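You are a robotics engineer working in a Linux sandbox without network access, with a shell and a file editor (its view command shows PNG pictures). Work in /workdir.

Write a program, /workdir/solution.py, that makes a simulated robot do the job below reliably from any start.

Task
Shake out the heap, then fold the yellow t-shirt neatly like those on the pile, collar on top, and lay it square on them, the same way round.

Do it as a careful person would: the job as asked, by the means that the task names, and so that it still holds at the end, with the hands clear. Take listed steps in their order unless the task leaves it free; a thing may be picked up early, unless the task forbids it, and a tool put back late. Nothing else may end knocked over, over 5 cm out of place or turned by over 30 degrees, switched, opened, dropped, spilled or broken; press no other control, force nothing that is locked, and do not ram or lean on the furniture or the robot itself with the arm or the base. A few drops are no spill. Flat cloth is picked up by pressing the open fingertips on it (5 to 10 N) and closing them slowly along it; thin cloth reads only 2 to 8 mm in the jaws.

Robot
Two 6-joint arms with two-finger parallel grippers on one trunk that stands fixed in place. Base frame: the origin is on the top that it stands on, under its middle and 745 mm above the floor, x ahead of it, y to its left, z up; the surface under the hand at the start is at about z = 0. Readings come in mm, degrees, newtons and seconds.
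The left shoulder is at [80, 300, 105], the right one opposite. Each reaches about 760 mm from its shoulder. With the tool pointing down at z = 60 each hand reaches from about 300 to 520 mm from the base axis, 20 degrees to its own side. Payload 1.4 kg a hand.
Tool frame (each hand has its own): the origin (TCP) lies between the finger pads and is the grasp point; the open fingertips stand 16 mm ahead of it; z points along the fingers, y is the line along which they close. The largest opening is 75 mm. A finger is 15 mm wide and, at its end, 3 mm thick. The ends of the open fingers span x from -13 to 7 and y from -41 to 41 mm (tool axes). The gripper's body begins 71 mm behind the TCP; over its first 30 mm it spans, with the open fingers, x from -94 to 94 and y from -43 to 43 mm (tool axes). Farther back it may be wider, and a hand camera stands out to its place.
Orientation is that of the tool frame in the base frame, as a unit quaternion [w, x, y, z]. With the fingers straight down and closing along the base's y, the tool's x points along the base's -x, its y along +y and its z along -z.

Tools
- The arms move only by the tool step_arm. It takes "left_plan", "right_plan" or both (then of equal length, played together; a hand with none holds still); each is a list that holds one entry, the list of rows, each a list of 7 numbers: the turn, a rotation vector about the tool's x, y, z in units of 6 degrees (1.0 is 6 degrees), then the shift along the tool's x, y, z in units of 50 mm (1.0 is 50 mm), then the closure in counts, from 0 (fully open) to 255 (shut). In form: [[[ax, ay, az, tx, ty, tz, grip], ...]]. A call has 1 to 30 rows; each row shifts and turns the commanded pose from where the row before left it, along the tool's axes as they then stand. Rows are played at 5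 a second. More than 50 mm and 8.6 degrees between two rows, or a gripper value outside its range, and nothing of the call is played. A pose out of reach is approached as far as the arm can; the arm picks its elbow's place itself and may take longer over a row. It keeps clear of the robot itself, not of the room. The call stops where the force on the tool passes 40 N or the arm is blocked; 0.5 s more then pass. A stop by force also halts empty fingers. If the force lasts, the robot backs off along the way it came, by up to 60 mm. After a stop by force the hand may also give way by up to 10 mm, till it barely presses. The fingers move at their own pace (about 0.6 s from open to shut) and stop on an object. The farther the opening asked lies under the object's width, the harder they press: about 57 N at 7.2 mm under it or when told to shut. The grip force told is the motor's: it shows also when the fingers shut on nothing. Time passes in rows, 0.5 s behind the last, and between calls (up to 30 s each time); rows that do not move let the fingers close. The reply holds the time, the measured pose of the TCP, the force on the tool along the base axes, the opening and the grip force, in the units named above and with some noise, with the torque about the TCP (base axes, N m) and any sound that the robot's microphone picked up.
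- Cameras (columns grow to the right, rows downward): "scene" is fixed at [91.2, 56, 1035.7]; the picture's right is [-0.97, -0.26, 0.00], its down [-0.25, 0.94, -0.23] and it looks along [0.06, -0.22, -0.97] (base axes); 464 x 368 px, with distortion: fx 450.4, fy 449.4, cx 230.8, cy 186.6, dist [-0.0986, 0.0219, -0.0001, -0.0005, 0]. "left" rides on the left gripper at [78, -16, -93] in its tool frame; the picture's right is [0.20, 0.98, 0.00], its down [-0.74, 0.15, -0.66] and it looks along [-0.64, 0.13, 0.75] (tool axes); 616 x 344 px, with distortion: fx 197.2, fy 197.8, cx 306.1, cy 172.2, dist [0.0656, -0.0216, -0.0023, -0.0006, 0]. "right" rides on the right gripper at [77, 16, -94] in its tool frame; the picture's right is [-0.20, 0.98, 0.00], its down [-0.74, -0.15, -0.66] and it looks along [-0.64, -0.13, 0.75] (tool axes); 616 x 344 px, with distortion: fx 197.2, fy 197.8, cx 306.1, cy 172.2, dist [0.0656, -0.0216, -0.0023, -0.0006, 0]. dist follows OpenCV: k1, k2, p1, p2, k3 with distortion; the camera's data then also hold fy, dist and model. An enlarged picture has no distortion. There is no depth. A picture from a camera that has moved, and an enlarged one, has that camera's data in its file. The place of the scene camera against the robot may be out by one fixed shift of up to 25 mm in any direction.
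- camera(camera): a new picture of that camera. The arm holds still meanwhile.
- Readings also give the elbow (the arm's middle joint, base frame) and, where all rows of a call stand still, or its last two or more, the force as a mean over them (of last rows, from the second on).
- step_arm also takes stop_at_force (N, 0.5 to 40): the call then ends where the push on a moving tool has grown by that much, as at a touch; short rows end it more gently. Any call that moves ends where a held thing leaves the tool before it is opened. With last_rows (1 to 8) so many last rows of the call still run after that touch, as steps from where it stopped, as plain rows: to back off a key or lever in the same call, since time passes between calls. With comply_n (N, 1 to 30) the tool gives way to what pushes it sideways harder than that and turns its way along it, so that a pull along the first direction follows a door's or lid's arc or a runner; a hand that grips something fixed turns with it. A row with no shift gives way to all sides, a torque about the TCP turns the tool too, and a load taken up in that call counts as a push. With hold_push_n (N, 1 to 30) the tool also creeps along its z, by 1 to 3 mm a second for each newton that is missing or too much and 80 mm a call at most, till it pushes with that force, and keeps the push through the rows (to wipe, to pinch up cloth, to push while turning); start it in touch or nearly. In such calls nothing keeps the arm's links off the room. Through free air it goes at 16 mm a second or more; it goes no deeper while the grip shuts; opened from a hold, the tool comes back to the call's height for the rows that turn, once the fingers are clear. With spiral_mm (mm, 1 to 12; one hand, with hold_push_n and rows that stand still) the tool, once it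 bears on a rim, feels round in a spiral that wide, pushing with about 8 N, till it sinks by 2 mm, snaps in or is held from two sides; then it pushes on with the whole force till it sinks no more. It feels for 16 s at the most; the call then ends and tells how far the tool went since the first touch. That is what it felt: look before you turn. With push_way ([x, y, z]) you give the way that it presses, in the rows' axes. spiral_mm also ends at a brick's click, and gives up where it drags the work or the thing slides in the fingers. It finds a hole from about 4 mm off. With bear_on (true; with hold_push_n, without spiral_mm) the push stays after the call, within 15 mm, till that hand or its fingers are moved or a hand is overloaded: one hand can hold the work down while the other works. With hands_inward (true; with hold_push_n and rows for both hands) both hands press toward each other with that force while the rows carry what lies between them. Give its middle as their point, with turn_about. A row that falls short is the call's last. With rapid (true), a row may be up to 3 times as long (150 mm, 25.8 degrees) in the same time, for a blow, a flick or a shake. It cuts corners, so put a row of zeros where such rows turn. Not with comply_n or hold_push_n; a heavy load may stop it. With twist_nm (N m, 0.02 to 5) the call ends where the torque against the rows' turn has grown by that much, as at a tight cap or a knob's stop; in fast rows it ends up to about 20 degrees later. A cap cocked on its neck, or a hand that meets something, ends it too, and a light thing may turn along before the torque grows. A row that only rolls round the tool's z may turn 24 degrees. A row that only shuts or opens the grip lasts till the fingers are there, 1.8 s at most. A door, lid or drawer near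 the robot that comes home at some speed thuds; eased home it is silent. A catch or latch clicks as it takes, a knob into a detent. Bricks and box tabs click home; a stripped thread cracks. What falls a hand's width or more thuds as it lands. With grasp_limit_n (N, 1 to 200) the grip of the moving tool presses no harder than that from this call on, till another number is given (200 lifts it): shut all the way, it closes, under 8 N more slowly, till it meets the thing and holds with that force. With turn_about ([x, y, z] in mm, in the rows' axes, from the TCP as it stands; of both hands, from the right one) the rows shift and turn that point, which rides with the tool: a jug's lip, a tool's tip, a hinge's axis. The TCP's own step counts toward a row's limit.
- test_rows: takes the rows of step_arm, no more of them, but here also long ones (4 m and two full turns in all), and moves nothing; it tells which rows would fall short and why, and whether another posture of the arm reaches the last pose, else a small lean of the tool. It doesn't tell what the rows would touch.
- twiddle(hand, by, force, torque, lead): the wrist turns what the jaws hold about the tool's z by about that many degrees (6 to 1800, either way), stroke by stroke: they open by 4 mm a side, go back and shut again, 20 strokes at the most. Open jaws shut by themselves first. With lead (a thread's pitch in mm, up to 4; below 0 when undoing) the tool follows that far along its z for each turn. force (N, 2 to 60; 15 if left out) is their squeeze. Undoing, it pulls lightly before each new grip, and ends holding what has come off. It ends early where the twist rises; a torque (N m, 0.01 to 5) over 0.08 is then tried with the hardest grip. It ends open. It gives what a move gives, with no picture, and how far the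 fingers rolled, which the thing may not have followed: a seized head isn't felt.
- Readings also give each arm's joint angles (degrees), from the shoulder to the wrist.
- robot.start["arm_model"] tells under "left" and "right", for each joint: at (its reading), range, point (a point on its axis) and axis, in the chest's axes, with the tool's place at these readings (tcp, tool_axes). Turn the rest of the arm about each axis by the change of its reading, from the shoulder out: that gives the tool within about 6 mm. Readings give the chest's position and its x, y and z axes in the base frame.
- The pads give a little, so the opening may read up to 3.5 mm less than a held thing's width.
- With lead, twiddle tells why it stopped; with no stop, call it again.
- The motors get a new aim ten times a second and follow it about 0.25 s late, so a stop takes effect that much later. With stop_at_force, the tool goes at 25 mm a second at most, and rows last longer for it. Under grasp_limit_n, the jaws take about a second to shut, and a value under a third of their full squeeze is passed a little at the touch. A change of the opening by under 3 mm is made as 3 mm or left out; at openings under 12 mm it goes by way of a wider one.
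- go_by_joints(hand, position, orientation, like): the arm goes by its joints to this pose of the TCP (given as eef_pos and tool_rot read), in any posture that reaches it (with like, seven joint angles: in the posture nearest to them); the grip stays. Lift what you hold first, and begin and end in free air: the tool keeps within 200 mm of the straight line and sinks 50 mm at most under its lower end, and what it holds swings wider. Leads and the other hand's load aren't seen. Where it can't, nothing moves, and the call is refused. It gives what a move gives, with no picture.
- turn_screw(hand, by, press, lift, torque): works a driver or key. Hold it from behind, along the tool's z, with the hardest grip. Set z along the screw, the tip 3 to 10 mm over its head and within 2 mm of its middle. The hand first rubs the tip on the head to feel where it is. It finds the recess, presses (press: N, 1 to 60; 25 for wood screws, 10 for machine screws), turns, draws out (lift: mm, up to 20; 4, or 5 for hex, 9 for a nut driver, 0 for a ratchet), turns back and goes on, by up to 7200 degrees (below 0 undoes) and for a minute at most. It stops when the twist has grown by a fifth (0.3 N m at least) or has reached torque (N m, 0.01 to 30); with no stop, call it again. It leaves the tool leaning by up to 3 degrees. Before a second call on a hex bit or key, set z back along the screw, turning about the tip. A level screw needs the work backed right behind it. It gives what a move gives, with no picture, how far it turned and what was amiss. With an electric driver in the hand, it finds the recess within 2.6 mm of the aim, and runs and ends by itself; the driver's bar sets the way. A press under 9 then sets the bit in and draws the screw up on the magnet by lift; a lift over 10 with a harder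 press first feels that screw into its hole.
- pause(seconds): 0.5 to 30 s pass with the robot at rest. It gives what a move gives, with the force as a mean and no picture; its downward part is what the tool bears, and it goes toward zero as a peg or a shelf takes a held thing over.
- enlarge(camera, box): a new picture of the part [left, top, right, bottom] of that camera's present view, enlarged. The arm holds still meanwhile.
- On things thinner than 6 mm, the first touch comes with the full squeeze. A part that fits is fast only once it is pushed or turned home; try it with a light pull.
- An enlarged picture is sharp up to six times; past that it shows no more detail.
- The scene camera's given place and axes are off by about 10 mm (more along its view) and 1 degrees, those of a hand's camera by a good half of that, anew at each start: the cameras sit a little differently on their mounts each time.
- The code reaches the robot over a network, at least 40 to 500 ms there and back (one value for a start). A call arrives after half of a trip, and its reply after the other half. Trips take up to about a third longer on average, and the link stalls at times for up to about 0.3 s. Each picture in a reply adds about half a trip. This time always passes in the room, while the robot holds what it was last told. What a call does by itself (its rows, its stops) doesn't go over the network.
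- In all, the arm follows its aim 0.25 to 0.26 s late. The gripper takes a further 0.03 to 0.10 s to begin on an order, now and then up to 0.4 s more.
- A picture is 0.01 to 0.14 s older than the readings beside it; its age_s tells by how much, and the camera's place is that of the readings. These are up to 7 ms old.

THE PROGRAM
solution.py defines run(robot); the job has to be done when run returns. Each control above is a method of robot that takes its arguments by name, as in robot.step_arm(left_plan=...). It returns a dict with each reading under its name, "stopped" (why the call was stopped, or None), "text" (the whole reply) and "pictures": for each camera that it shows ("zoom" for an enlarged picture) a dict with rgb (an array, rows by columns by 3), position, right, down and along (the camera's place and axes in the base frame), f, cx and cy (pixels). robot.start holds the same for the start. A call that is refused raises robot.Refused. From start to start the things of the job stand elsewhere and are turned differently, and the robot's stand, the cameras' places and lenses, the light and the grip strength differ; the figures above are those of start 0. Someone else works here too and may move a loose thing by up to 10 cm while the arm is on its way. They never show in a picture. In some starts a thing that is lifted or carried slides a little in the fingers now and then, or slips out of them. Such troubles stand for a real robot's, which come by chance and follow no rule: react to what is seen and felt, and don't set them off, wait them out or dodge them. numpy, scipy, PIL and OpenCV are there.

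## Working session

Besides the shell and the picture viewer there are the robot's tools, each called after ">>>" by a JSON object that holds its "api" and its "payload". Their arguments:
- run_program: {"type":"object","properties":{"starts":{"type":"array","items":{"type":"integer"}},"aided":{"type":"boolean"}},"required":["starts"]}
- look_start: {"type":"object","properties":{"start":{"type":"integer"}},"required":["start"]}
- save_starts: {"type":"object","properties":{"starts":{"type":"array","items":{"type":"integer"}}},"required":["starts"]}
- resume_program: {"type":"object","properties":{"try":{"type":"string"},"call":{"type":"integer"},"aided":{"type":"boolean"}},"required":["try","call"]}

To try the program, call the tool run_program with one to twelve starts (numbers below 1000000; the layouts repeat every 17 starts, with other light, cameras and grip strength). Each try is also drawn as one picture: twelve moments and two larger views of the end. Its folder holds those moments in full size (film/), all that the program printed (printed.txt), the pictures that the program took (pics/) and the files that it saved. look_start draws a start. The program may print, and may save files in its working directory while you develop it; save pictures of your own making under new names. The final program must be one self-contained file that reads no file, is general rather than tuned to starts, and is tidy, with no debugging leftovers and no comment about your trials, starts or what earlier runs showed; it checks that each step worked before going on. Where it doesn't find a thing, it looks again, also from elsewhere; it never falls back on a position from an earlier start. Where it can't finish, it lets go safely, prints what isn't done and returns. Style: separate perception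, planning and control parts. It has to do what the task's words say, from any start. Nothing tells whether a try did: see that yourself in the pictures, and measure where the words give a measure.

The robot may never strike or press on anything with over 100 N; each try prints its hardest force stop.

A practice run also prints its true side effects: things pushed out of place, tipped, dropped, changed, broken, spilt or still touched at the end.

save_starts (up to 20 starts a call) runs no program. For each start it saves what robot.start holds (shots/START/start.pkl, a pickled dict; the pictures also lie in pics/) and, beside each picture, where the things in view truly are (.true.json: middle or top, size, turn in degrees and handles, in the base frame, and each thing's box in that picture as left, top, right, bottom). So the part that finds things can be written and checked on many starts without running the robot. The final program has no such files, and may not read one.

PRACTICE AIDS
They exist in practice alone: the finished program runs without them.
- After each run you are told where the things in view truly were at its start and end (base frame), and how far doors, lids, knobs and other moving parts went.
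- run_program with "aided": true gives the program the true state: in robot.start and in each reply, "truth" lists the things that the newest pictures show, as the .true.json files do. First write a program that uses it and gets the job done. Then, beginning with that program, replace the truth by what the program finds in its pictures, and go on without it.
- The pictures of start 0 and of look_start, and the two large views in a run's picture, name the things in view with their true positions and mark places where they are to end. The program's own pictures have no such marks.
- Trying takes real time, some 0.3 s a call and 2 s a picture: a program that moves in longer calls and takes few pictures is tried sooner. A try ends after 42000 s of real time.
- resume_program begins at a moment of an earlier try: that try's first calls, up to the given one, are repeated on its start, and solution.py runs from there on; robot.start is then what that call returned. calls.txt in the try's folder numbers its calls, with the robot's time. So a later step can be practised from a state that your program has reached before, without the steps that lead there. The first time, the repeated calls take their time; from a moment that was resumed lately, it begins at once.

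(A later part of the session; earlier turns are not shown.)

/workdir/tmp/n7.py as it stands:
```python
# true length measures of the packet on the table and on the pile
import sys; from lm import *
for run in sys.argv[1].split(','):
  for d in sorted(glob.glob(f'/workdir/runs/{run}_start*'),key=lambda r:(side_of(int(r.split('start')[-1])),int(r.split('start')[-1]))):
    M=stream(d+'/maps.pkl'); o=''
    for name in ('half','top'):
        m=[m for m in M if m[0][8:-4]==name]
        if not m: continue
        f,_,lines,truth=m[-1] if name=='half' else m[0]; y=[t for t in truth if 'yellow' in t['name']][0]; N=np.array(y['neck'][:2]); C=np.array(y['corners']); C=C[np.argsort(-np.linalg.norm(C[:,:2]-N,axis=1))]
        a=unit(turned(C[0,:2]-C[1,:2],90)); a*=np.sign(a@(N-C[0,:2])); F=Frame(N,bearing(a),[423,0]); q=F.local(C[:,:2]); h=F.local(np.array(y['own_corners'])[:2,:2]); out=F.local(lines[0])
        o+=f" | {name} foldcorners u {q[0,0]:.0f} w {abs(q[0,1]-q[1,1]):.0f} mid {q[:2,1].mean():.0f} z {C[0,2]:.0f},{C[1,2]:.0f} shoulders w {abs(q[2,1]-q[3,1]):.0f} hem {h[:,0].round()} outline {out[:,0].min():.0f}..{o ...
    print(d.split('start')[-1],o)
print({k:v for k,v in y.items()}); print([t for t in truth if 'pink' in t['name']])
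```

```bash
cd /workdir; cat src/h_moves.py src/e_arms.py
```

```text
from f_station import *
# =============================================================================
# Control: handling the cloth and the pile
# =============================================================================

PILE_PRESS, TABLE_PRESS, STUCK = 25.0, 3.0, 14.0


def stiffness(hand, point):
    """How many newtons the fingertips press for each mm that they are aimed below the table."""
    return np.interp(np.linalg.norm(point[:2] - foot(hand)), [170, 260, 350, 450, 560], [4.5, 2.8, 2.4, 1.8, 1.0])


class Handler:
    """Pinches cloth, and hangs, lays and carries it; slides the pile."""

    def __init__(self, station):
        self.station, self.arms, self.cell = station, station.arms, station.cell
        self.alarmed = False

    def press(self, poses, force, opening=None):
        """Sets the fingertips down at these poses, pressing with about that force."""
        arms, stiff = self.arms, {hand: stiffness(hand, p) for hand, p in poses.items()}
        paths = {hand: np.vstack([arms.now[hand], (arms.now[hand] + p) / 2, p + np.c_[[14, 5, 2 - force / stiff[hand]]] * UP])
                 for hand, p in poses.items()}
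        for _ in range(4):
            with contextlib.suppress(Bumped):
                arms.play(paths, opening)
            amiss = {hand: force - arms.force(hand)[2] for hand in poses}
            paths = {hand: arms.now[hand] - np.c_[[0, min(0.8 * lack / stiff[hand], 6)]] * UP
                     for hand, lack in amiss.items() if not -5 < lack < 3.5}
            if not paths:
                return

    def hover(self, poses, opening, height=135.0):
        """Brings the hands over these poses."""
        for paths in approach(self.cell, self.arms.now, poses, height):
            self.arms.play(paths, opening)

    def lag(self, hand, grip):
        """How far the fingertips trail their aim in the direction of the grip's sweep, as a shift that would make up for it."""
        aim = self.arms.now[hand]
        inward = -grip.sense(aim[3]) * direction(aim[3] + 90)
        return (tips_of(aim) - tips_of(self.arms.measured(hand)))[:2] @ inward, np.r_[inward, np.zeros(4)]

    def shut(self, grips, paths, opening):
        """Shuts the fingers along the paths; where the sweeping one sticks to the table, it is eased until it slides."""
        arms, scoops = self.arms, [hand for hand in paths if grips[hand].sweep]
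        paths = {hand: path - path[0] + arms.now[hand] for hand, path in paths.items()}
        before = {hand: self.lag(hand, grips[hand])[0] for hand in scoops}
        arms.play({hand: path[:3] for hand, path in paths.items()}, {hand: opening[hand] * CLOSING[1:3, 0] for hand in paths})
        for _ in range(3):
            easing = {}
            for hand in scoops:
                lag, inward = self.lag(hand, grips[hand])
                short = lag - before[hand] - (arms.now[hand] - paths[hand][2]) @ inward
                self.station.robot.note('mid', hand, round(before[hand], 1), round(lag, 1), 'short', round(short, 1), arms.force(hand), arms.gap(hand))  # DEV
                if short > STUCK:
                    rise = 0.35 * max(arms.force(hand)[2], 6) / stiffness(hand, arms.now[hand])
                    easing[hand] = arms.now[hand] + np.c_[[0, 0.7, 1]] * rise * UP + np.c_[[0, 0, 0.4]] * short * inward
            if not easing:
                break
            arms.play(easing)
        fade = np.linspace(1, [0, 0, 0.5, 0, 0, 0], len(CLOSING) - 2)
        arms.play({hand: path[2:] + fade * (arms.now[hand] - path[2]) for hand, path in paths.items()},
                  {hand: opening[hand] * CLOSING[3:, 0] for hand in paths})

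    def pinch(self, grips, closed):
        """Closes the fingers along the table; a hand that gets too few layers tries once more, farther in."""
        arms, hands = self.arms, list(grips)
        paths = {hand: grip.closing(closed[hand]) for hand, grip in grips.items()}
        opening = {hand: grip.width(closed[hand]) for hand, grip in grips.items()}
        middle = np.mean([grip.point for grip in grips.values()], 0)
        for force in (11.0, 13.0):
            landing = {hand: paths[hand][0] for hand in hands}
            if force > 11:
                arms.grip({hand: max(arms.gap(hand), 12.0) for hand in hands})
                self.station.rise(hands, 25.0)
                self.hover(landing, opening, 0.0)
            self.press(landing, force)
            with contextlib.suppress(Bumped):
                self.shut(grips, {hand: paths[hand] for hand in hands}, opening)
            for hand in hands:
                grip, lag = grips[hand], self.lag(hand, grips[hand])[0]
                self.station.robot.note('pinched', hand, type(grip).__name__, round(grip.opening), 'lag', round(lag, 1), 'gap', arms.gap(hand), tips_of(arms.measured(hand)) - np.r_[grip.point, 0])  # DEV
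                inward = 4 * unit(middle - grip.point) - 5 * grip.outward
                more_dip = np.clip((12 - lag) / 4, -2.5, 2.5) * (grip.dip > 0)
                paths[hand] = grip.closing(closed[hand] + np.r_[inward, np.zeros(4)], more_dip)
                opening[hand] += 12.0
            hands = [hand for hand in hands if not arms.holds(hand) or arms.gap(hand) < grips[hand].gap]
            if not hands:
                return
        if any(not arms.holds(hand) or arms.gap(hand) < 0.6 * grips[hand].gap for hand in hands):
            self.let_go({hand: grip.outward for hand, grip in grips.items()})
            raise Missed("the fingers did not catch the cloth")

    def take(self, ways, cloth):
        """Makes the pinch of the first of these ways that the hands can get to, and gives that way."""
        for way in ways:
            grips, closed = way[:2]
            try:
                self.hover({hand: grip.closing(closed[hand])[0] for hand, grip in grips.items()},
                           {hand: grip.width(closed[hand]) for hand, grip in grips.items()})
            except NoWay:
                continue
            self.alarmed = not self.alarmed and cloth.has_left(TableMap([self.station.scene()]))
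            if self.alarmed:
                raise Missed("the shirt has been moved")
            self.station.robot.note('take', closed, {h: p[-1] for h, p in way[2].items()})  # DEV
            self.pinch(grips, closed)
            self.station.robot.probe('pinched', closed)  # DEV
            return way
        raise NoWay("the hands cannot get to the cloth")

    def let_go(self, ways, climb=0.0):
        """Opens the fingers so that only the one on the given side moves, strokes the cloth down that way, and lifts them."""
        arms = self.arms
        slipped = [arms.gap(hand) for hand in ways]  # DEV
        self.station.robot.probe('held', ways, True)  # DEV
        for opening in (48, 34, 20, 8):
            keys = {hand: leaving(arms.now[hand], way, opening, climb) for hand, way in ways.items()}
            opened = {hand: np.linspace(arms.now[hand], poses[0], 4) for hand, poses in keys.items()}
            paths = self.cell.rows({**arms.now, **{hand: poses[0] for hand, poses in keys.items()}},
                                   {hand: poses[1:] for hand, poses in keys.items()}, (), 22.0, 20.0)
            if paths and self.cell.worst_strain(arms.now, opened) < 1.3:
                break
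        arms.play(opened, {hand: max(opening, 30) * np.array([0.4, 0.75, 1.0]) + arms.gap(hand) for hand in ways})
        self.station.robot.note('opened', opening, slipped)  # DEV
        self.station.robot.probe('opened', ways)  # DEV
        if paths:
            arms.play(paths)
        else:
            self.station.rise(ways)

    def put_down(self):
        """Lowers what the hands may still hold, and lets go of it."""
        arms = self.arms
        hands = list(filter(arms.holds, SIDE))
        if not hands:
            return
        with contextlib.suppress(NoWay, Slipped):
            if len(hands) == 1 and arms.now[hands[0]][2] > 150:
                self.station.park([OTHER[hands[0]]])
                arms.play(draping(self.cell, arms.now, hands[0]))
        with contextlib.suppress(Slipped):
            self.station.rise(hands, min(PILE_TOP + 50 - min(arms.now[hand][2] for hand in hands), -1.0))
        arms.grip({hand: 40.0 for hand in hands})
        self.station.rise(hands)

    def carry(self, options, cloth, pace=45.0, climb=0.0):
        """Makes the first set of simultaneous moves that can be made; if the cloth slips, it is taken back to where it lay."""
        grips, _, paths, courses = self.take((way for moves in options for way in carries(self.cell, self.arms.now, moves, pace)), cloth)
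        better = {hand: corrected(path, grips[hand], courses[hand], tips_of(self.arms.measured(hand))[:2]) for hand, path in paths.items()}
        for share in (1.0, 0.5):
            blend = {hand: path + share * (better[hand] - path) for hand, path in paths.items()}
            if self.cell.worst_strain(self.arms.now, blend) < 1.5:
                paths = blend
                self.station.robot.note('corrected', share, {h: (better[h] - p)[-1, :2] for h, p in paths.items()})  # DEV
                break
        try:
            self.arms.play(paths)
        except (Slipped, Bumped) as trouble:
            with contextlib.suppress(Slipped, Bumped):
                self.arms.play(self.arms.way_back)
            self.let_go({hand: grip.outward for hand, grip in grips.items()})
            raise Missed(trouble)
        self.let_go({hand: unit(course[-1, :2] - course[-2, :2]) for hand, course in courses.items()}, climb)

    def stretch(self, hang, widest):
        """Draws the raised hands apart until the cloth is taut."""
        hang.span = widest
        self.arms.move(sequence(hang.aloft(565, HANG_HEIGHT)), pace=10, stop_at_force=7)
        left, right = (tips_of(self.arms.measured(hand)) for hand in SIDE)
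        hang.span = np.linalg.norm(left - right) - 12

    def shake_out(self, pairs, cloth, lay):
        """Holds the cloth up by the first pair of grips that can be made, shakes it and lays it out."""
        ways = (way for grips in pairs for way in lifts(self.cell, self.arms.now, grips, lay.widest))
        _, _, paths, hang = self.take(ways, cloth)
        try:
            self.arms.play(paths)
            if lay.widest:
                self.stretch(hang, lay.widest)
            self.station.robot.note('span', hang.span)  # DEV
            self.arms.play(hang.laying(self.arms.now, lay))
        except Slipped:
            self.put_down()
            raise
        self.let_go({hand: direction(lay.stroke * side) for hand, side in SIDE.items()})

    def drag(self, hand, path):
        """Presses the open fingers on the pile and takes it along the path, making up for the arm's give; tells where it got to."""
        arms = self.arms
        self.hover({hand: path[0]}, {hand: OPEN}, 190.0)
        with contextlib.suppress(Bumped):
            arms.play({hand: np.linspace(arms.now[hand], path[0], 4)})
            arms.play({hand: np.vstack([np.tile(path[0], (7, 1)), path])}, hold_push_n=PILE_PRESS)
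            for _ in range(2):
                lag = path[-1, :2] - arms.measured(hand)[:2]
                if np.linalg.norm(lag) > 10:
                    self.push_by(hand, lag)
            self.push_by(hand, arms.measured(hand)[:2] - arms.now[hand][:2])
        reached = tips_of(arms.measured(hand))[:2]
        self.station.rise([hand], 65.0)
        arms.settle(hand)
        return reached

    def push_by(self, hand, shift):
        shares = np.linspace(0, 1, 2 + int(np.linalg.norm(shift) / 15))[:, None]
        self.arms.play({hand: self.arms.now[hand] + shares * np.r_[shift, np.zeros(4)]}, hold_push_n=PILE_PRESS)

    def push(self, hand, path, way):
        """Slides the shut fingertips along the table, and takes them back from what they have pushed before they rise."""
        arms = self.arms
        self.hover({hand: path[0] + 70 * UP}, {hand: 0.0}, 190.0)
        self.press({hand: path[0]}, TABLE_PRESS + 1)
        self.station.robot.note('down', tips_of(arms.measured(hand)), arms.force(hand))  # DEV
        with contextlib.suppress(Bumped):
            arms.play({hand: path - path[0] + arms.now[hand]}, hold_push_n=TABLE_PRESS)
        self.station.robot.note('pushed', tips_of(arms.measured(hand)), tips_of(path[-1]), arms.measured(hand)[3:], path[-1, 3:], arms.force(hand))  # DEV
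        self.station.robot.probe('pushed', [hand])  # DEV
        arms.play({hand: arms.now[hand] + np.c_[[0, 15, 35, 45]] * np.r_[-way, 0.4, 0, 0, 0]})
        self.station.rise([hand], 100.0)
        arms.settle(hand)
from c_reach import *
# =============================================================================
# Control: the arms
# =============================================================================


class Arms:
    """Keeps the commanded poses of both hands and plays planned paths."""

    def __init__(self, robot):
        self.robot = robot
        self.cell = Cell()
        self.reading = robot.start
        self.aim = {hand: self.read(hand) for hand in SIDE}
        self.now = {hand: self.true_pose(hand, self.aim[hand], 0.0) for hand in SIDE}
        self.opening = {hand: OPEN for hand in SIDE}
        self.way_back = {}

    def read(self, hand):
        """The TCP and the tool's axes as the motors tell them."""
        return (np.array(self.reading[hand + "_eef_pos"]),
                Rotation.from_quat(self.reading[hand + "_tool_rot"], scalar_first=True).as_matrix())

    def true_pose(self, hand, tool, near_spin):
        return pose_from_axes(*offset_tool(hand, *tool, self.cell.offsets[hand]), near_spin)

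    def measured(self, hand):
        return self.true_pose(hand, self.read(hand), self.now[hand][3])

    def set_offsets(self, offsets):
        self.cell.offsets = offsets
        self.now = {hand: self.true_pose(hand, self.aim[hand], self.now[hand][3]) for hand in SIDE}

    def gap(self, hand):
        return self.reading[hand + "_finger_gap"]

    def holds(self, hand):
        return self.opening[hand] == 0 and self.gap(hand) >= EMPTY_GAP

    def force(self, hand):
        return np.array(self.reading[hand + "_contact_force"])

    def move(self, keys, pace=70.0, firm=(), opening=None, turn_pace=20.0, **options):
        """Moves the hands through their key poses, `pace` mm a row."""
        paths = self.cell.rows(self.now, keys, firm, pace, turn_pace)
        if paths is None:
            raise NoWay(f"no clear path for the {' and '.join(keys)} hand")
        self.play(paths, opening, **options)

    def play(self, paths, opening=None, **options):
        """Plays paths that begin at the present poses; `opening` gives a hand one opening, or one a row."""
        count = len(next(iter(paths.values()))) - 1
        gaps = {hand: np.broadcast_to((opening or {}).get(hand, self.opening[hand]), count) for hand in paths}
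        done, restarts, holding = 0, 0, list(filter(self.holds, paths))
        while done < count:
            part = {hand: np.vstack([self.now[hand], path[done + 1:done + 25]]) for hand, path in paths.items()}
            played, trouble = self.send(part, {hand: gaps[hand][done:done + 24] for hand in paths}, options)
            done += played
            self.way_back = {hand: np.vstack([self.now[hand], path[max(done - 1, 0)::-1]]) for hand, path in paths.items()}
            if any(self.opening[hand] == 0 and not self.holds(hand) for hand in holding):
                raise Slipped("the shirt slipped from the fingers")
            if trouble and "left the tool" in trouble and restarts < 5:
                restarts += 1
            elif trouble and "stop_at_force" in options:
                return
            elif trouble and "out of reach" in trouble and restarts < 5:
                restarts, done = restarts + 1, done + 1
            elif trouble:
                if "blocked" in trouble:
                    self.send({hand: path[:3] for hand, path in self.way_back.items()},
                              {hand: np.full(2, self.opening[hand]) for hand in paths}, {})
                raise (Bumped if "force" in trouble or "blocked" in trouble else Setback)(trouble)

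    def send(self, paths, gaps, options):
        """One call of step_arm: gives the number of rows that were played in full, and what cut it short."""
        cuts = np.ceil(spacing(paths, 140.0, 18.0) * 0.8 + 1e-6)
        for path in paths.values():
            turns = Rotation.from_matrix(tool_axes(path))
            cuts = np.maximum.reduce([cuts, np.ceil(np.degrees((turns[:-1].inv() * turns[1:]).magnitude()) / 23.5),
                                      np.ceil(np.linalg.norm(np.diff(path[:, :3], axis=0), axis=1) / 140.0)])
        cuts = cuts[np.cumsum(cuts) <= 30]
        ticks = np.interp(np.arange(cuts.sum() + 1), np.r_[0, np.cumsum(cuts)], np.arange(len(cuts) + 1))
        rows, aims = {}, {}
        for hand, path in paths.items():
            path = resample(path, ticks)
            points, axes = offset_tool(hand, path[:, :3], tool_axes(path), -self.cell.offsets[hand])
            points[0], axes[0] = self.aim[hand]
            aims[hand], turns = (points[-1], axes[-1]), Rotation.from_matrix(axes)
            rows[hand] = np.c_[(turns[:-1].inv() * turns[1:]).as_rotvec(degrees=True) / 6.0,
                               turns[:-1].inv().apply(np.diff(points, axis=0)) / 50.0,
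                               np.round(255 * (1 - np.clip(gaps[hand][ticks[:-1].astype(int)] / OPEN, 0, 1)))]
        every = np.vstack(list(rows.values()))
        if np.linalg.norm(every[:, :3], axis=1).max() > 1.42 or np.linalg.norm(every[:, 3:6], axis=1).max() > 0.99:
            options = dict(options, rapid=True)
        self.reading = self.robot.step_arm(**{hand + "_plan": [part.tolist()] for hand, part in rows.items()}, **options)
        short = [line for line in self.reading["text"].splitlines() if "out of reach" in line]
        trouble = self.reading["stopped"] or (short[0] if short else None)
        played = len(cuts)
        if trouble:
            row = re.search(r"row (\d+)", trouble)
            played = int(ticks[min(int(row.group(1)), len(ticks) - 1) - 1]) if row else played - 1
        for hand, path in paths.items():
            self.aim[hand] = self.read(hand) if trouble else aims[hand]
            self.now[hand] = self.measured(hand) if trouble else path[played].copy()
            self.opening[hand] = float(gaps[hand][min(played, len(cuts) - 1)])
        return played, trouble

    def grip(self, opening, **options):
        self.play({hand: np.tile(self.now[hand], (2, 1)) for hand in opening}, opening, **options)

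    def settle(self, hand):
        """Sets the robot's aim to the pose kept here, from which it has crept while pushing."""
        tcp, axes = self.aim[hand]
        try:
            self.reading = self.robot.go_by_joints(
                hand=hand, position=tcp.tolist(), orientation=Rotation.from_matrix(axes).as_quat(scalar_first=True).tolist(),
                like=self.reading[hand + "_joint angles"])
        except self.robot.Refused as refusal:
            self.robot.note('refused', refusal)  # DEV
            self.aim[hand] = (self.read(hand)[0], axes)
            self.now[hand] = self.true_pose(hand, self.aim[hand], self.now[hand][3])
```

```bash
cd /workdir; cat src/f_station.py src/b_sight.py; cat src/dev.py
```

```text
from d_calib import *
from e_arms import *
from i_plans import *
# =============================================================================
# Control: looking and calibrating
# =============================================================================

GLANCES = ((380, 320, 90, 40), (360, 310, 105, 45), (380, 280, 45, 20))
SPOTS = ((385, 250, None), (370, 250, -90), (460, 240, 0), (470, 180, None), (430, 110, 80), (480, -40, -40),
         (320, -130, 30), (270, 30, -20), (380, 20, -90))


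class Station:
    """The robot's senses and its basic moves."""

    def __init__(self, robot):
        self.robot = robot
        self.arms = Arms(robot)
        self.cell = self.arms.cell
        self.calibration = Calibration(View(robot.start["pictures"]["scene"]))

    def travel(self, targets, height=130.0, opening=None):
        """Brings empty hands to new poses over the top of what lies on the table."""
        for more in (0.0, 60.0):
            legs = self.cell.route(self.arms.now, targets, height + more)
            if legs is None:
                break
            with contextlib.suppress(Bumped):
                for paths in legs:
                    self.arms.play(paths, opening)
                return
        raise NoWay(f"no clear path for the {' and '.join(targets)} hand")

    def rise(self, hands, height=60.0):
        """Moves the hands straight up, or down if the height is below 0, as far as there is room."""
        for share in (1.0, 0.6, 0.3):
            with contextlib.suppress(NoWay):
                return self.arms.move({hand: [self.arms.now[hand] + share * height * UP] for hand in hands}, pace=20.0)

    def park(self, hands=tuple(SIDE)):
        away = {hand: park_pose(hand) for hand in hands if abs(self.arms.now[hand] - park_pose(hand)).max() > 25}
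        if away:
            self.travel(away)

    def stand_clear(self, hand):
        """Takes both hands away from the pile while it stands before this one."""
        self.travel({hand: pose([300, 480 * SIDE[hand]], 170, 40 * SIDE[hand], 20), OTHER[hand]: park_pose(OTHER[hand])}, 170)

    def withdraw(self):
        self.travel({hand: park_pose(hand) + 100 * (side == self.cell.open_side) * UP for hand, side in SIDE.items()}, 170,
                    dict.fromkeys(SIDE, OPEN))

    def other_arm(self, hand):
        return self.cell.obstacle(OTHER[hand], self.arms.now[OTHER[hand]])

    def picture(self, camera):
        return self.robot.camera(camera=camera)["pictures"][camera]

    def scene(self):
        return self.calibration.scene_view(self.picture("scene"))

    def zoom(self, scene, middle, scale):
        half = scene.size / scale / 2
        middle = np.clip(middle, half, scene.size - half)
        box = [int(round(v)) for v in (*(middle - half), *(middle + half))]
        return self.calibration.scene_view(self.robot.enlarge(camera="scene", box=box)["pictures"]["zoom"])

    def hand_view(self, hand):
        return self.calibration.hand_view(self.picture(hand), hand, self.arms.read(hand), self.arms.gap(hand))

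    def view_from_above(self, hand, point, radius=PILE_RADIUS):
        for target in viewing_poses(self.cell, hand, point, radius, self.other_arm(hand)):
            with contextlib.suppress(NoWay):
                self.travel({hand: target}, 190, {hand: 0.0})
                return self.hand_view(hand)
        raise NoWay("the hand's camera cannot get over what it should see")

    def scene_map(self, colour, z, scale=3.2):
        """The level z, from the scene picture and enlarged tiles of the shirt of that colour."""
        scene = self.scene()
        pixels = scene.pixels(at_height(Cloth([TableMap([scene], z)], colour).outline, z))
        low, high = np.maximum(pixels.min(0) - 6, 0), np.minimum(pixels.max(0) + 6, scene.size)
        counts = np.ceil((high - low) / (scene.size / scale - 3)).astype(int)
        tiles = [self.zoom(scene, low + (high - low) * (np.array(tile) + 0.5) / counts, scale) for tile in np.ndindex(*counts)]
        return TableMap([scene, *tiles], z)

    def look(self, z=4.0):
        """The yellow shirt on the table; a hand's camera shows what the scene camera's view cuts off."""
        self.park()
        maps = [self.scene_map(yellow, z)]
        cloth = Cloth(maps)
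        for _ in range(2):
            cut = cloth.outline[largest_patch(~lookup(cloth.seen, cloth.outline))]
            if len(cut) < 25:
                break
            point = cut.mean(0) + 30 * unit(cut.mean(0) - cloth.centre)
            hand = "left" if point[1] + 100 * self.cell.open_side > 0 else "right"
            with contextlib.suppress(NoWay):
                maps.append(TableMap([self.view_from_above(hand, point, 70.0)], z))
                cloth = Cloth(maps)
                self.park()
        return cloth

    def look_at_pile(self, hand, place, colour, z):
        """The top shirt of the pile near a place; that hand's camera shows what the scene camera cannot."""
        maps, rim = [], place + PILE_RADIUS * direction(np.arange(0, 360, 30)).T
        if abs(place[1]) < 380:
            with contextlib.suppress(Setback):
                self.stand_clear(hand)
                maps.append(self.scene_map(colour, z))
        if not maps or not lookup(maps[0].seen, rim).all():
            maps.append(TableMap([self.view_from_above(hand, place)], z))
        return Cloth(maps, colour)

    def spot_pile(self):
        """Glances to both sides with the hand cameras; gives the hand on the pile's side and about where the pile is."""
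        for x, y, spin, way in GLANCES:
            self.travel({hand: np.array([x, y * side, 150, spin * side, *(60 * direction(way * side))])
                         for hand, side in SIDE.items()})
            found = {hand: patch_in(View(self.picture(hand)), pink, PILE_TOP + 20) for hand in SIDE}
            self.robot.note('spotted', found)  # DEV
            hand = max(found, key=lambda hand: found[hand][0])
            if found[hand][0] > 3000:
                way = found[hand][1] - foot(hand)
                return hand, foot(hand) + np.clip(np.linalg.norm(way), 300, 400) * unit(way)
        raise Setback("the pile is nowhere to be seen")

    def touch_table(self, hand):
        """Lowers the shut fingers until they meet the table."""
        above = self.arms.now[hand] - (tips_of(self.arms.now[hand])[2] - 34) * UP
        if self.arms.now[hand][2] > above[2] + 10:
            self.arms.move({hand: [above]}, pace=20.0, firm=[0])
        self.arms.play({hand: above - np.linspace(0, tips_of(above)[2] + 16, 12)[:, None] * UP}, stop_at_force=6)
        tcp, axes = self.arms.read(hand)
        if self.arms.reading["stopped"] and tcp[2] + FINGERTIP * axes[2, 2] < 30:
            self.calibration.add_touch(hand, (tcp, axes))

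    def sight_fingertips(self, hand, scene):
        tool, tip = self.arms.read(hand), tips_of(self.arms.now[hand])
        if scene.shows(tip, 4):
            zoom = self.zoom(scene, scene.pixels(tip), 4.5)
            pixel = find_fingertips(zoom, *tool)
            if pixel is not None:
                self.calibration.add_sighting(hand, tool, zoom.rays(pixel)[0])

    def calibrate(self, pile):
        """Shows the fingertips to the scene camera and touches the table with them, clear of shirt and pile."""
        self.park()
        scene = self.scene()
        cloth = Cloth([TableMap([scene])])
        for hand, side in SIDE.items():
            for x, y, way in SPOTS:
                spot = np.array([x, y * side])
                bare = lookup(cloth.inside, spot) < -85
                tip = np.array([*spot, (36.0 if way is None else 70.0) if bare else 150.0])
                if way is None:
                    target = on_tips(pose(spot, tip[2], bearing(spot - foot(hand)), 6.0)) if bare else None
                else:
                    target = showing_pose(self.cell, hand, tip, way * side, scene.position, self.other_arm(hand))
                if target is None:
                    continue
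                balls = self.cell.obstacle(hand, target)[0]
                over = np.maximum(lookup(cloth.inside, balls) + 30, PILE_RADIUS - np.linalg.norm(balls[:, :2] - pile, axis=1))
                if bare and ((balls[:, 2] - BALL_RADII < 100) & (over + BALL_RADII > 0))[:-1].any():
                    bare, target = False, target + (150.0 - tip[2]) * UP
                with contextlib.suppress(Setback):
                    self.travel({hand: target}, opening={hand: 0.0})
                    if way is not None:
                        self.sight_fingertips(hand, scene)
                    if bare:
                        self.touch_table(hand)
            self.park([hand])
        self.calibration.fit()
        self.arms.set_offsets(self.calibration.offsets)

    def survey(self, cloth, frame, count):
        """Betters the calibration by looking at the shirt's flat edge with the hands' cameras."""
        points, outward = flat_edge(cloth, frame)
        if len(points) < 25:
            return
        shots = {hand: [] for hand in SIDE}
        for hand in SIDE:
            for target in survey_poses(self.cell, hand, self.arms.now, points, outward, count):
                with contextlib.suppress(NoWay):
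                    self.travel({hand: target}, 90, {hand: OPEN})
                    shots[hand].append((self.arms.read(hand), self.picture(hand)))
            self.park([hand])
        self.calibration.add_survey(shots, points, outward)
        self.arms.set_offsets(self.calibration.offsets)
        self.robot.keep('state', self.cell.offsets, self.calibration.values)  # DEV
        self.robot.note('survey', [len(e) for e in self.calibration.evidence.values()], self.calibration.values * Calibration.SPREAD)  # DEV
from a_head import *
# =============================================================================
# Perception: cameras and the map of the table
# =============================================================================


class View:
    """A picture with its camera, whose place is corrected by a turn and a shift."""

    def __init__(self, picture, turn=np.eye(3), shift=np.zeros(3)):
        self.rgb = np.ascontiguousarray(picture["rgb"])
        self.position = turn @ picture["position"] + shift
        self.axes = np.array([picture["right"], picture["down"], picture["along"]]) @ turn.T
        self.focal = np.array([picture["f"], picture.get("fy", picture["f"])])
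        self.centre = np.array([picture["cx"], picture["cy"]])
        self.dist = np.array(picture.get("dist", np.zeros(5)), float)
        self.size = np.array(self.rgb.shape[1::-1])
        self.fingertips = None

    def pixels(self, points):
        """Where points show in the picture; those that the camera cannot see lie far outside it."""
        x, y, z = np.moveaxis((np.asarray(points) - self.position) @ self.axes.T, -1, 0)
        x, y = x / np.maximum(z, 1.0), y / np.maximum(z, 1.0)
        k1, k2, p1, p2, k3 = self.dist
        r2 = x * x + y * y
        scale = 1 + r2 * (k1 + r2 * (k2 + r2 * k3))
        bent = np.stack([x * scale + 2 * p1 * x * y + p2 * (r2 + 2 * x * x),
                         y * scale + 2 * p2 * x * y + p1 * (r2 + 2 * y * y)], -1)
        return np.where(((r2 < 3.2) & (z > 1))[..., None], bent * self.focal + self.centre, -1000.0)

    def clear(self, pixels, margin=0.0):
        """Which pixels lie within the picture, and not on the fingers of the hand that took it."""
        within = ((pixels >= margin) & (pixels <= self.size - 1 - margin)).all(-1)
        if self.fingertips is None:
            return within
        aside, below = np.moveaxis(pixels[..., None, :] - self.fingertips, -1, 0)
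        return within & ~((below > -8).any(-1) & (aside * [-1, 1] < 10 + 1.1 * np.maximum(below, 0)).all(-1))

    def shows(self, points, margin=0.0):
        return self.clear(self.pixels(points), margin)

    def rays(self, pixels):
        flat = (np.asarray(pixels, float).reshape(-1, 1, 2) - self.centre) / self.focal
        flat = cv2.undistortPoints(flat, np.eye(3), self.dist).reshape(-1, 2)
        return flat @ self.axes[:2] + self.axes[2]

    def sample(self, points):
        return cv2.remap(self.rgb, self.pixels(points).astype(np.float32), None, cv2.INTER_LINEAR, borderMode=cv2.BORDER_REPLICATE)


def hue_mask(rgb, hues, saturation, value=45):
    h, s, v = np.moveaxis(cv2.cvtColor(rgb.astype(np.float32), cv2.COLOR_RGB2HSV), -1, 0)
    return ((h - hues[0]) % 360 < (hues[1] - hues[0]) % 360) & (s > saturation) & (v > value)


def yellow(rgb):
    """The yellow cloth; the hue that parts it from wood follows the picture's colour cast, and glare washes it out."""
    plain = rgb[hue_mask(rgb, (38, 72), 0.47) & (rgb.max(-1) < 252)]
    hue = np.median(cv2.cvtColor(plain[None].astype(np.float32), cv2.COLOR_RGB2HSV)[0, :, 0]) if len(plain) else 47.0
    cloth = hue_mask(rgb, (hue - 7, 80), 0.27)
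    saturation = np.median(1 - rgb[cloth].min(-1) / rgb[cloth].max(-1)) if cloth.any() else 1.0
    return cloth | hue_mask(rgb, (max(hue, 50) + 3, 80), saturation - 0.31, 245)


def pink(rgb):
    red, green, blue = np.moveaxis(rgb / np.maximum(rgb.max(-1, keepdims=True), 1).astype(np.float32), -1, 0)
    return (red + blue - 2 * green > np.interp(rgb.max(-1), [60, 110, 250], [0.6, 0.2, 0.08])) & (blue > green - 0.02)


MAP_ORIGIN, MAP_SHAPE = np.array([-140.0, -900.0]), (840, 1800)


def at_height(points, z):
    return np.insert(np.asarray(points, float), 2, z, axis=-1)


def lookup(image, points):
    """The values of a map of the table at these points."""
    cells = np.clip(np.round(np.asarray(points)[..., :2] - MAP_ORIGIN), 0, np.subtract(MAP_SHAPE, 1)).astype(int)
    return image[cells[..., 0], cells[..., 1]]


def disk(radius):
    return cv2.getStructuringElement(cv2.MORPH_ELLIPSE, (2 * radius + 1, 2 * radius + 1))


def largest_patch(mask):
    labels, count = ndimage.label(mask)
    return labels == np.bincount(labels.ravel())[1:].argmax() + 1 if count else np.zeros(mask.shape, bool)


def depth_within(mask):
    return cv2.distanceTransform(mask.astype(np.uint8), cv2.DIST_L2, 5)


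def without_specks(mask):
    return cv2.morphologyEx(mask.astype(np.uint8), cv2.MORPH_OPEN, disk(2)) > 0


class TableMap:
    """The level z from above, one cell a mm, put together from one camera's views; later views cover earlier ones."""

    def __init__(self, views, z=4.0):
        points = at_height(np.moveaxis(np.indices(MAP_SHAPE), 0, -1) + MAP_ORIGIN, z)
        self.rgb, self.seen = np.zeros(MAP_SHAPE + (3,), np.uint8), np.zeros(MAP_SHAPE, bool)
        for view in views:
            rows, columns = np.nonzero(view.shows(points[::12, ::12], -12))
            if len(rows):
                part = np.s_[12 * rows.min():12 * rows.max() + 12, 12 * columns.min():12 * columns.max() + 12]
                shown = view.shows(points[part], 1)
                self.rgb[part][shown], self.seen[part][shown] = view.sample(points[part])[shown], True

    def masks(self, colour):
        """What is seen, what is cloth of that colour, and what is blue like the flower printed on it."""
        smooth = cv2.GaussianBlur(self.rgb, (0, 0), 1.0)
        fabric = without_specks(colour(smooth))
        petals = without_specks(hue_mask(smooth, (205, 265), 0.33, 60)) & (depth_within(~fabric) < 45)
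        return np.array([self.seen, fabric | petals, without_specks(hue_mask(smooth, (200, 262), 0.2, 60))])


class Patch:
    """The largest patch of a mask on the map: its outline, and how far inside it each cell lies."""

    def __init__(self, mask, seen, name):
        mask = largest_patch(cv2.morphologyEx((mask & seen).astype(np.uint8), cv2.MORPH_CLOSE, disk(2)))
        if mask.sum() < 1500:
            raise Setback(f"the {name} is not in view")
        contour = max(cv2.findContours(mask.astype(np.uint8), cv2.RETR_EXTERNAL, cv2.CHAIN_APPROX_NONE)[0], key=len)
        self.mask = cv2.fillPoly(np.zeros(MAP_SHAPE, np.uint8), [contour], 1) > 0
        self.seen = depth_within(seen) > 4
        self.outline = contour[:, 0, ::-1] + MAP_ORIGIN
        self.area = float(self.mask.sum())
        self.centre = np.argwhere(self.mask).mean(0) + MAP_ORIGIN
        self.inside = depth_within(self.mask) - depth_within(~self.mask)

    def tips(self, radius):
        """Corners of the outline as (point, outward direction, share of their surroundings that is covered)."""
        around = np.argwhere(disk(radius))[::3] - radius
        covered = lookup(self.mask, self.outline[:, None] + around)
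        share = ndimage.gaussian_filter1d(covered.mean(1), 2, mode="wrap")
        hidden = ndimage.maximum_filter1d(~lookup(self.seen, self.outline), radius, mode="wrap")
        sharpest = np.flatnonzero((share == ndimage.minimum_filter1d(share, 45, mode="wrap")) & (share < 0.44) & ~hidden)
        return [(self.outline[k], -unit(around[covered[k]].mean(0)), share[k]) for k in sorted(sharpest, key=share.item)]

    def edge(self, point, outward, breadth=6.0, reach=60.0):
        """Where the outline lies farthest out near a point; the point itself if that is out of view."""
        along, across = turned(self.outline - point, -bearing(outward)).T
        near = np.flatnonzero((abs(along) < reach) & (abs(across) < breadth))
        if not len(near):
            return point
        found = self.outline[near[along[near] > along[near].max() - 3]].mean(0)
        return found if lookup(self.seen, found) else point


class Cloth(Patch):
    """A shirt of the given colour, and the middle of its print if that shows; later maps fill the gaps of earlier ones."""

    def __init__(self, maps, colour=yellow):
        masks = maps[0].masks(colour)
        self.rgb = maps[0].rgb.copy()
        for more in maps[1:]:
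            gaps = (depth_within(masks[0]) < 4) & more.seen
            self.rgb[gaps] = more.rgb[gaps]
            masks = np.where(gaps, more.masks(colour), masks)
        seen, fabric, blue = masks
        super().__init__(fabric, seen, colour.__name__ + " shirt")
        petals = np.argwhere(largest_patch(blue & self.mask))
        self.flower = petals.mean(0) + MAP_ORIGIN if len(petals) > 1500 else None

    def has_left(self, table):
        """Whether a newer map shows the yellow shirt reaching well beyond this outline."""
        fabric, brightness = table.masks(yellow)[1], table.rgb.max(-1)
        fabric &= brightness > 0.5 * np.median(brightness[fabric | (self.inside > 15)])
        shirt = ndimage.binary_propagation(self.inside > 15, mask=fabric)
        return (shirt & (self.inside < -12) & self.seen).sum() > 1500
import os,time,json,pickle,sys,traceback
import numpy as np
np.set_printoptions(precision=1,suppress=True,linewidth=220)
def start_no():
    import re
    return int(re.search(r'start(\d+)',os.getcwd()).group(1))
class Log:
    """wraps robot: logs every call to log.txt"""
    def __init__(s,robot):
        s._r=robot; s.start=robot.start; s.Refused=robot.Refused; s.t0=time.time(); s.n=0; s.f=open('log.txt','w'); s.truth=robot.start.get('truth'); s.recs=open('recs.pkl','wb')
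    def note(s,*a):
        print('#',*a,file=s.f,flush=True)
    def keep(s,*a):
        with open('keep.pkl','ab') as f: pickle.dump((s.n,)+a,f)
    def show(s,name,rgb,marks=(),lines=()):
        import cv2
        name=name or s.name
        im=np.ascontiguousarray(rgb[120:,420:1380][::-1,::-1,::-1]); cv2.imwrite(f'map_{s.n:03d}_{name}.png',im)
        with open('maps.pkl','ab') as f: pickle.dump((f'map_{s.n:03d}_{name}.png',marks,lines,s.truth),f)
    probing=False; name='x'; stage='0'
    def trace(s): s.note(traceback.format_exc())
    def job(s,J):
        import b_sight
        s.scene_probe=lambda name: s.show('p'+s.stage,b_sight.TableMap([J.station.scene()]).rgb); dry(J)
    def things(s): return things(s)
    def close_ups(s,J,name='above'):
        import cv2,j_job as j
        c=J.pile.place(j.FOLDED_MIDDLE); h=J.pile_hand
        try:
            v=J.station.view_from_above(h,c,125.); s.keep('view',name,v)
            cv2.imwrite(f'probe_6_{name}.jpg',v.rgb[...,::-1]); name=='above' and J.station.stand_clear(h)
        except j.Setback: pass
    def probe(s,name,hands,scene=False):
        if not s.probing or s.stage=='1': return
        import cv2
        for h in hands:
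            im=s.camera(camera=h)['pictures'][h]['rgb']; cv2.imwrite(f'probe_{s.stage}_{name}_{h}.jpg',im[...,::-1])
        if scene: s.scene_probe(name)
    def __getattr__(s,name):
        fn=getattr(s._r,name)
        def call(**kw):
            r=fn(**kw); s.n+=1
            o=f"{s.n} {name} real={time.time()-s.t0:.0f} t={r.get('time_s')} "+' '.join(f'{k}={len(v[0]) if k.endswith("plan") else v}' for k,v in kw.items())
            for h in ('left','right'):
                if h+'_plan' in kw and h+'_eef_pos' in r:
                    o+=f" | {h[0]} {np.round(r[h+'_eef_pos'],1).tolist()} F={np.round(r[h+'_contact_force']).astype(int).tolist()} gap={r[h+'_finger_gap']}"
            if r.get('stopped'): o+=' STOP '+r['stopped'][:90]
            ex=[l for l in r['text'].split('\n') if not l.startswith(('left_','right_','left joints','right joints','hardest','stops so','chest','time_s','taken','stopped')) and 'times' not in l]
            if ex: o+=' TEXT '+'; '.join(ex)
            if r.get('truth') and r.get('pictures'):
                s.truth=r['truth']
                for t in r['truth']:
                    if 'yellow' in t['name']: o+=f" TRUE own={np.array(t['own_corners']).astype(int).tolist()} neck={np.array(t['neck']).astype(int).tolist()} open={t['lies_open']} top={t['top_z']}"
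            print(o,file=s.f,flush=True)
            pickle.dump((s.n,name,kw,{k:v for k,v in r.items() if k!='pictures'}),s.recs); s.recs.flush()
            return r
        return call
    def shirt(s):
        return [t for t in s.truth if 'yellow' in t['name']][0]
def guarded(fn):
    def run(robot):
        r=Log(robot)
        try: fn(r)
        except Exception: r.note(traceback.format_exc())
        print(' '*2500)
    return run
def stream(f):
    f=open(f,'rb'); o=[]
    while True:
        try:o.append(pickle.load(f))
        except EOFError: return o
def dry(J):
    """in a dry run, the looks give a made-up shirt near the expected place"""
    if 'tmp' not in os.getcwd(): return
    sys.path.insert(0,'/workdir/tmp'); import lm,j_job as j
    rng=np.random.default_rng(start_no()); g=lm.side_of(start_no())
    t=[t for t in J.station.robot.start['truth'] if 'pink' in t['name']] or [dict(centre=[55,583],yaw=-104)]; home=j.Frame(np.array(t[0]['centre'][:2]),t[0]['yaw']+90,j.FOLDED_MIDDLE)
    flips=[0]
    def jog(F,k=1): return j.Frame(F.place([200,0])+rng.normal(0,8*k,2),F.heading+rng.normal(0,2.5*k),[200,0])
    def locate(points,guess,*a):
        name=J.station.robot.name; J.shape=points; flips[0]+=name=='flank'
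        J.station.park(); J.frame=jog(guess,.2 if a else 1); J.cloth=lm.synth(j.pattern() if name=='flank' else j.pattern(end=295) if points is j.SKIRT else points if np.ptp(points[:,0])<350 else j.pattern([k for k in (1,-1) if (points[:,1]*k).max()<120]),J.frame,name=='hem' and (g>0)^(flips[0]%2==1)); J.station.robot.note('located',name); J.fit=.95; return .95
    def see_top(place):
        abs(place[1])<380 and J.station.stand_clear(J.pile_hand); (abs(place[1])>380 or start_no()%2) and J.station.view_from_above(J.pile_hand,place); return lm.synth(j.FOLDED,jog(J.pile,.3) if J.pile else home,True)
    J.station.robot.scene_probe=lambda n:0; j.match=lambda c,p,guess,*a:(jog(guess,.4),.9); j.find_skirt=lambda c,f:f
    J.locate=locate; J.see_top=see_top; j.Cloth.has_left=lambda *a:False; j.Calibration.add_survey=lambda *a:0
    import f_station; j.patch_in=f_station.patch_in=lambda v,*a:(2e4*(v.position[1]*g>0),home.place(j.FOLDED_MIDDLE))
def things(robot):
    return [(t['name'][7:10],*t['centre'][:2],t.get('yaw',t.get('top_z'))) for t in robot.truth or []]
```

```bash
cd /workdir/tmp; cat k1.py; python k1.py 029 2>&1 | tail -30; python n7.py 029 2>&1 | tail -20; cat dry.sh; cat ed.py
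```

```text
# k1.py RUNS [scale] : top maps in the pink's true frame with its rectangle (red) and the 25 mm limit (blue); hem corners h,i, cuffs A,B, neck N
import sys; from lm import *
sc=float(sys.argv[2]) if len(sys.argv)>2 else 1.0; ims=[]
for run in sys.argv[1].split(','):
  for d in sorted(glob.glob(f'/workdir/runs/{run}_start*'),key=lambda r:(side_of(int(r.split('start')[-1])),int(r.split('start')[-1]))):
    s=d.split('start')[-1]
    try: M=[m for m in stream(d+'/maps.pkl') if m[0][8:-4]=='top']
    except FileNotFoundError: continue
    for f,_,lines,truth in M:
        T={t['name'][7:10]:t for t in truth}
        if 'pin' not in T: continue
        y,p=T['t-s'],T['pin']; F=Frame(np.array(p['centre'][:2]),p['yaw']+90); t=load(d+'/'+f)
        U,W=np.meshgrid(np.arange(155,-160,-1/sc),np.arange(140,-140,-1/sc),indexing='ij')
        P=(F.place(np.stack([U,W],-1))-MAP_ORIGIN).astype(np.float32); im=cv2.remap(t.rgb[...,::-1].copy(),P[...,1],P[...,0],cv2.INTER_CUBIC)
        px=lambda q:(int((140-q[1])*sc),int((155-q[0])*sc))
        cv2.rectangle(im,px((114.5,94.5)),px((-114.5,-94.5)),(0,0,255),1); cv2.rectangle(im,px((139.5,119.5)),px((-139.5,-119.5)),(255,0,0),1)
        for q,n in zip(F.local(np.array(y['own_corners']+[y['neck']])[:,:2]),'hiABN'): cv2.putText(im,n,tuple(np.add(px(q),(-4,4)).tolist()),0,.45,(160,0,0),1)
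        for q in F.local(np.array(y['corners'])[:,:2]): cv2.circle(im,px(q),3,(0,140,0),-1)
        o=F.local(lines[0]); lo,hi=o.min(0),o.max(0)
        cv2.putText(im,f'{run} {s} {"LR"[side_of(int(s))<0]} {hi[0]-lo[0]:.0f}x{hi[1]-lo[1]:.0f}',(3,13),0,.5,(0,0,0),1); ims.append(im)
        print(run,s.rjust(3),'fold %4.0f collar %4.0f right %4.0f left %4.0f'%(-lo[0]-114.5,hi[0]-114.5,-lo[1]-94.5,hi[1]-94.5),'size',(hi-lo).round(),'h,i,A,B',F.local(np.array(y['own_corners'])[:,:2]).round().astype(int).tolist())
n=6
while len(ims)%n: ims.append(ims[0]*0)
cv2.imwrite('a.png',np.vstack([np.hstack(ims[i:i+n]) for i in range(0,len(ims),n)]))
029 136 fold    9 collar    8 right  -13 left    4 size [246. 180.] h,i,A,B [[83, 47], [40, -36], [10, 32], [41, -42]]
029 137 fold   12 collar   -5 right    0 left    2 size [236. 191.] h,i,A,B [[44, 32], [44, -43], [4, 1], [24, -53]]
029 138 fold   15 collar    8 right   -5 left    2 size [252. 185.] h,i,A,B [[70, 62], [55, -68], [51, -63], [43, -29]]
029 141 fold   -4 collar   41 right    0 left   -3 size [267. 186.] h,i,A,B [[80, 44], [25, -15], [20, 41], [62, -34]]
029 149 fold   23 collar    2 right    4 left   -9 size [254. 184.] h,i,A,B [[61, 20], [41, -15], [-48, -40], [43, -19]]
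029 139 fold    5 collar    2 right   19 left   11 size [236. 219.] h,i,A,B [[58, 60], [89, -80], [29, 41], [73, -5]]
029 140 fold  -10 collar   26 right   31 left   16 size [245. 236.] h,i,A,B [[30, 63], [14, -113], [36, 43], [64, 12]]
029 143 fold   13 collar   -4 right   -4 left   18 size [238. 202.] h,i,A,B [[61, 30], [82, -66], [29, 43], [54, -26]]
029 145 fold    7 collar   -7 right   18 left    6 size [230. 213.] h,i,A,B [[82, 54], [84, -62], [45, 49], [52, -23]]
029 146 fold   18 collar   -8 right    7 left   14 size [238. 210.] h,i,A,B [[52, 54], [85, -52], [38, 71], [61, -18]]
029 150 fold   -4 collar   17 right   20 left    9 size [242. 218.] h,i,A,B [[75, 83], [80, -90], [43, 46], [106, 2]]
136  | half foldcorners u 217 w 162 mid 15 z 19,20 shoulders w 158 hem [424. 370.] outline 211..435 | top foldcorners u 210 w 147 mid -15 z 73,72 shoulders w 176 hem [402. 363.] outline 199..445
137  | half foldcorners u 224 w 173 mid -17 z 20,21 shoulders w 142 hem [378. 396.] outline 209..428 | top foldcorners u 219 w 162 mid 21 z 80,69 shoulders w 169 hem [370. 371.] outline 201..435
138  | half foldcorners u 215 w 178 mid 7 z 17,11 shoulders w 172 hem [413. 386.] outline 213..444 | top foldcorners u 210 w 163 mid 4 z 65,73 shoulders w 174 hem [380. 374.] outline 188..435
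141  | half foldcorners u 210 w 180 mid 2 z 15,9 shoulders w 168 hem [388. 369.] outline 197..428 | top foldcorners u 205 w 171 mid -0 z 78,65 shoulders w 174 hem [374. 326.] outline 194..452
149  | half foldcorners u 222 w 166 mid 7 z 15,15 shoulders w 156 hem [415. 361.] outline 212..437 | top foldcorners u 214 w 149 mid -7 z 80,77 shoulders w 146 hem [388. 365.] outline 187..438
139  | half foldcorners u 217 w 175 mid -3 z 17,20 shoulders w 164 hem [372. 412.] outline 208..442 | top foldcorners u 212 w 153 mid 15 z 69,76 shoulders w 203 hem [381. 400.] outline 196..434
140  | half foldcorners u 226 w 198 mid -2 z 29,30 shoulders w 149 hem [374. 346.] outline 211..434 | top foldcorners u 219 w 189 mid 20 z 73,54 shoulders w 197 hem [351. 321.] outline 212..450
142  | half foldcorners u 218 w 162 mid 8 z 13,14 shoulders w 194 hem [402. 414.] outline 207..432
143  | half foldcorners u 215 w 171 mid -11 z 16,18 shoulders w 148 hem [372. 416.] outline 202..428 | top foldcorners u 213 w 163 mid 17 z 66,77 shoulders w 189 hem [380. 395.] outline 191..432
145  | half foldcorners u 217 w 165 mid -3 z 19,13 shoulders w 161 hem [403. 399.] outline 216..444 | top foldcorners u 219 w 153 mid 8 z 66,69 shoulders w 200 hem [409. 399.] outline 202..429
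146  | half foldcorners u 213 w 160 mid -10 z 22,18 shoulders w 146 hem [390. 395.] outline 202..435 | top foldcorners u 203 w 140 mid 13 z 76,74 shoulders w 181 hem [368. 393.] outline 184..417
150  | half foldcorners u 212 w 170 mid -22 z 17,19 shoulders w 151 hem [376. 400.] outline 204..434 | top foldcorners u 202 w 154 mid 22 z 57,79 shoulders w 191 hem [371. 390.] outline 195..434
{'name': 'yellow t-shirt', 'centre': [423.0, 171.0, 61.0], 'corners': [[312.0, 102.0, 79.0], [523.0, 64.0, 46.0], [536.0, 255.0, 45.0], [327.0, 255.0, 57.0]], 'top_z': 90.0, 'own_corners': [[496.0, 253.0, 57.0], [498.0, 80.0, 53.0], [464.0, 216.0, 60.0], [526.0, 171.0, 51.0]], 'lies_open': 0.31, 'neck': [537.0, 135.0, 44.0]}
[{'name': 'folded pink t-shirt', 'centre': [420.0, 171.0, 39.0], 'size': [189.0, 229.0, 21.0], 'yaw': -91.0, 'tilt': 0, 'foot_top_z': [29.0, 50.0]}]
cd /workdir; a=("$@"); n=$(( (${#a[@]}+1)/2 )); (python tmp/fake.py ${a[@]:0:n} > tmp/o1.txt 2>&1 & python tmp/fake.py ${a[@]:n} > tmp/o2.txt 2>&1; wait); cat tmp/o1.txt tmp/o2.txt | cut -c1-330
for s in "$@"; do grep -v "lies folded\|^ *$" tmp/f_start$s/out.txt | sed "s/^/$s /" | cut -c1-200; done
def sub(f,a,b):
    f='/workdir/src/'+f+'.py'; s=open(f).read(); assert s.count(a)==1,(f,a,s.count(a)); open(f,'w').write(s.replace(a,b))
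def part(f,a,b,new):
    f='/workdir/src/'+f+'.py'; s=open(f).read(); i=s.index(a); j=s.index(b,i) if b else len(s); open(f,'w').write(s[:i]+new+s[j:])
```

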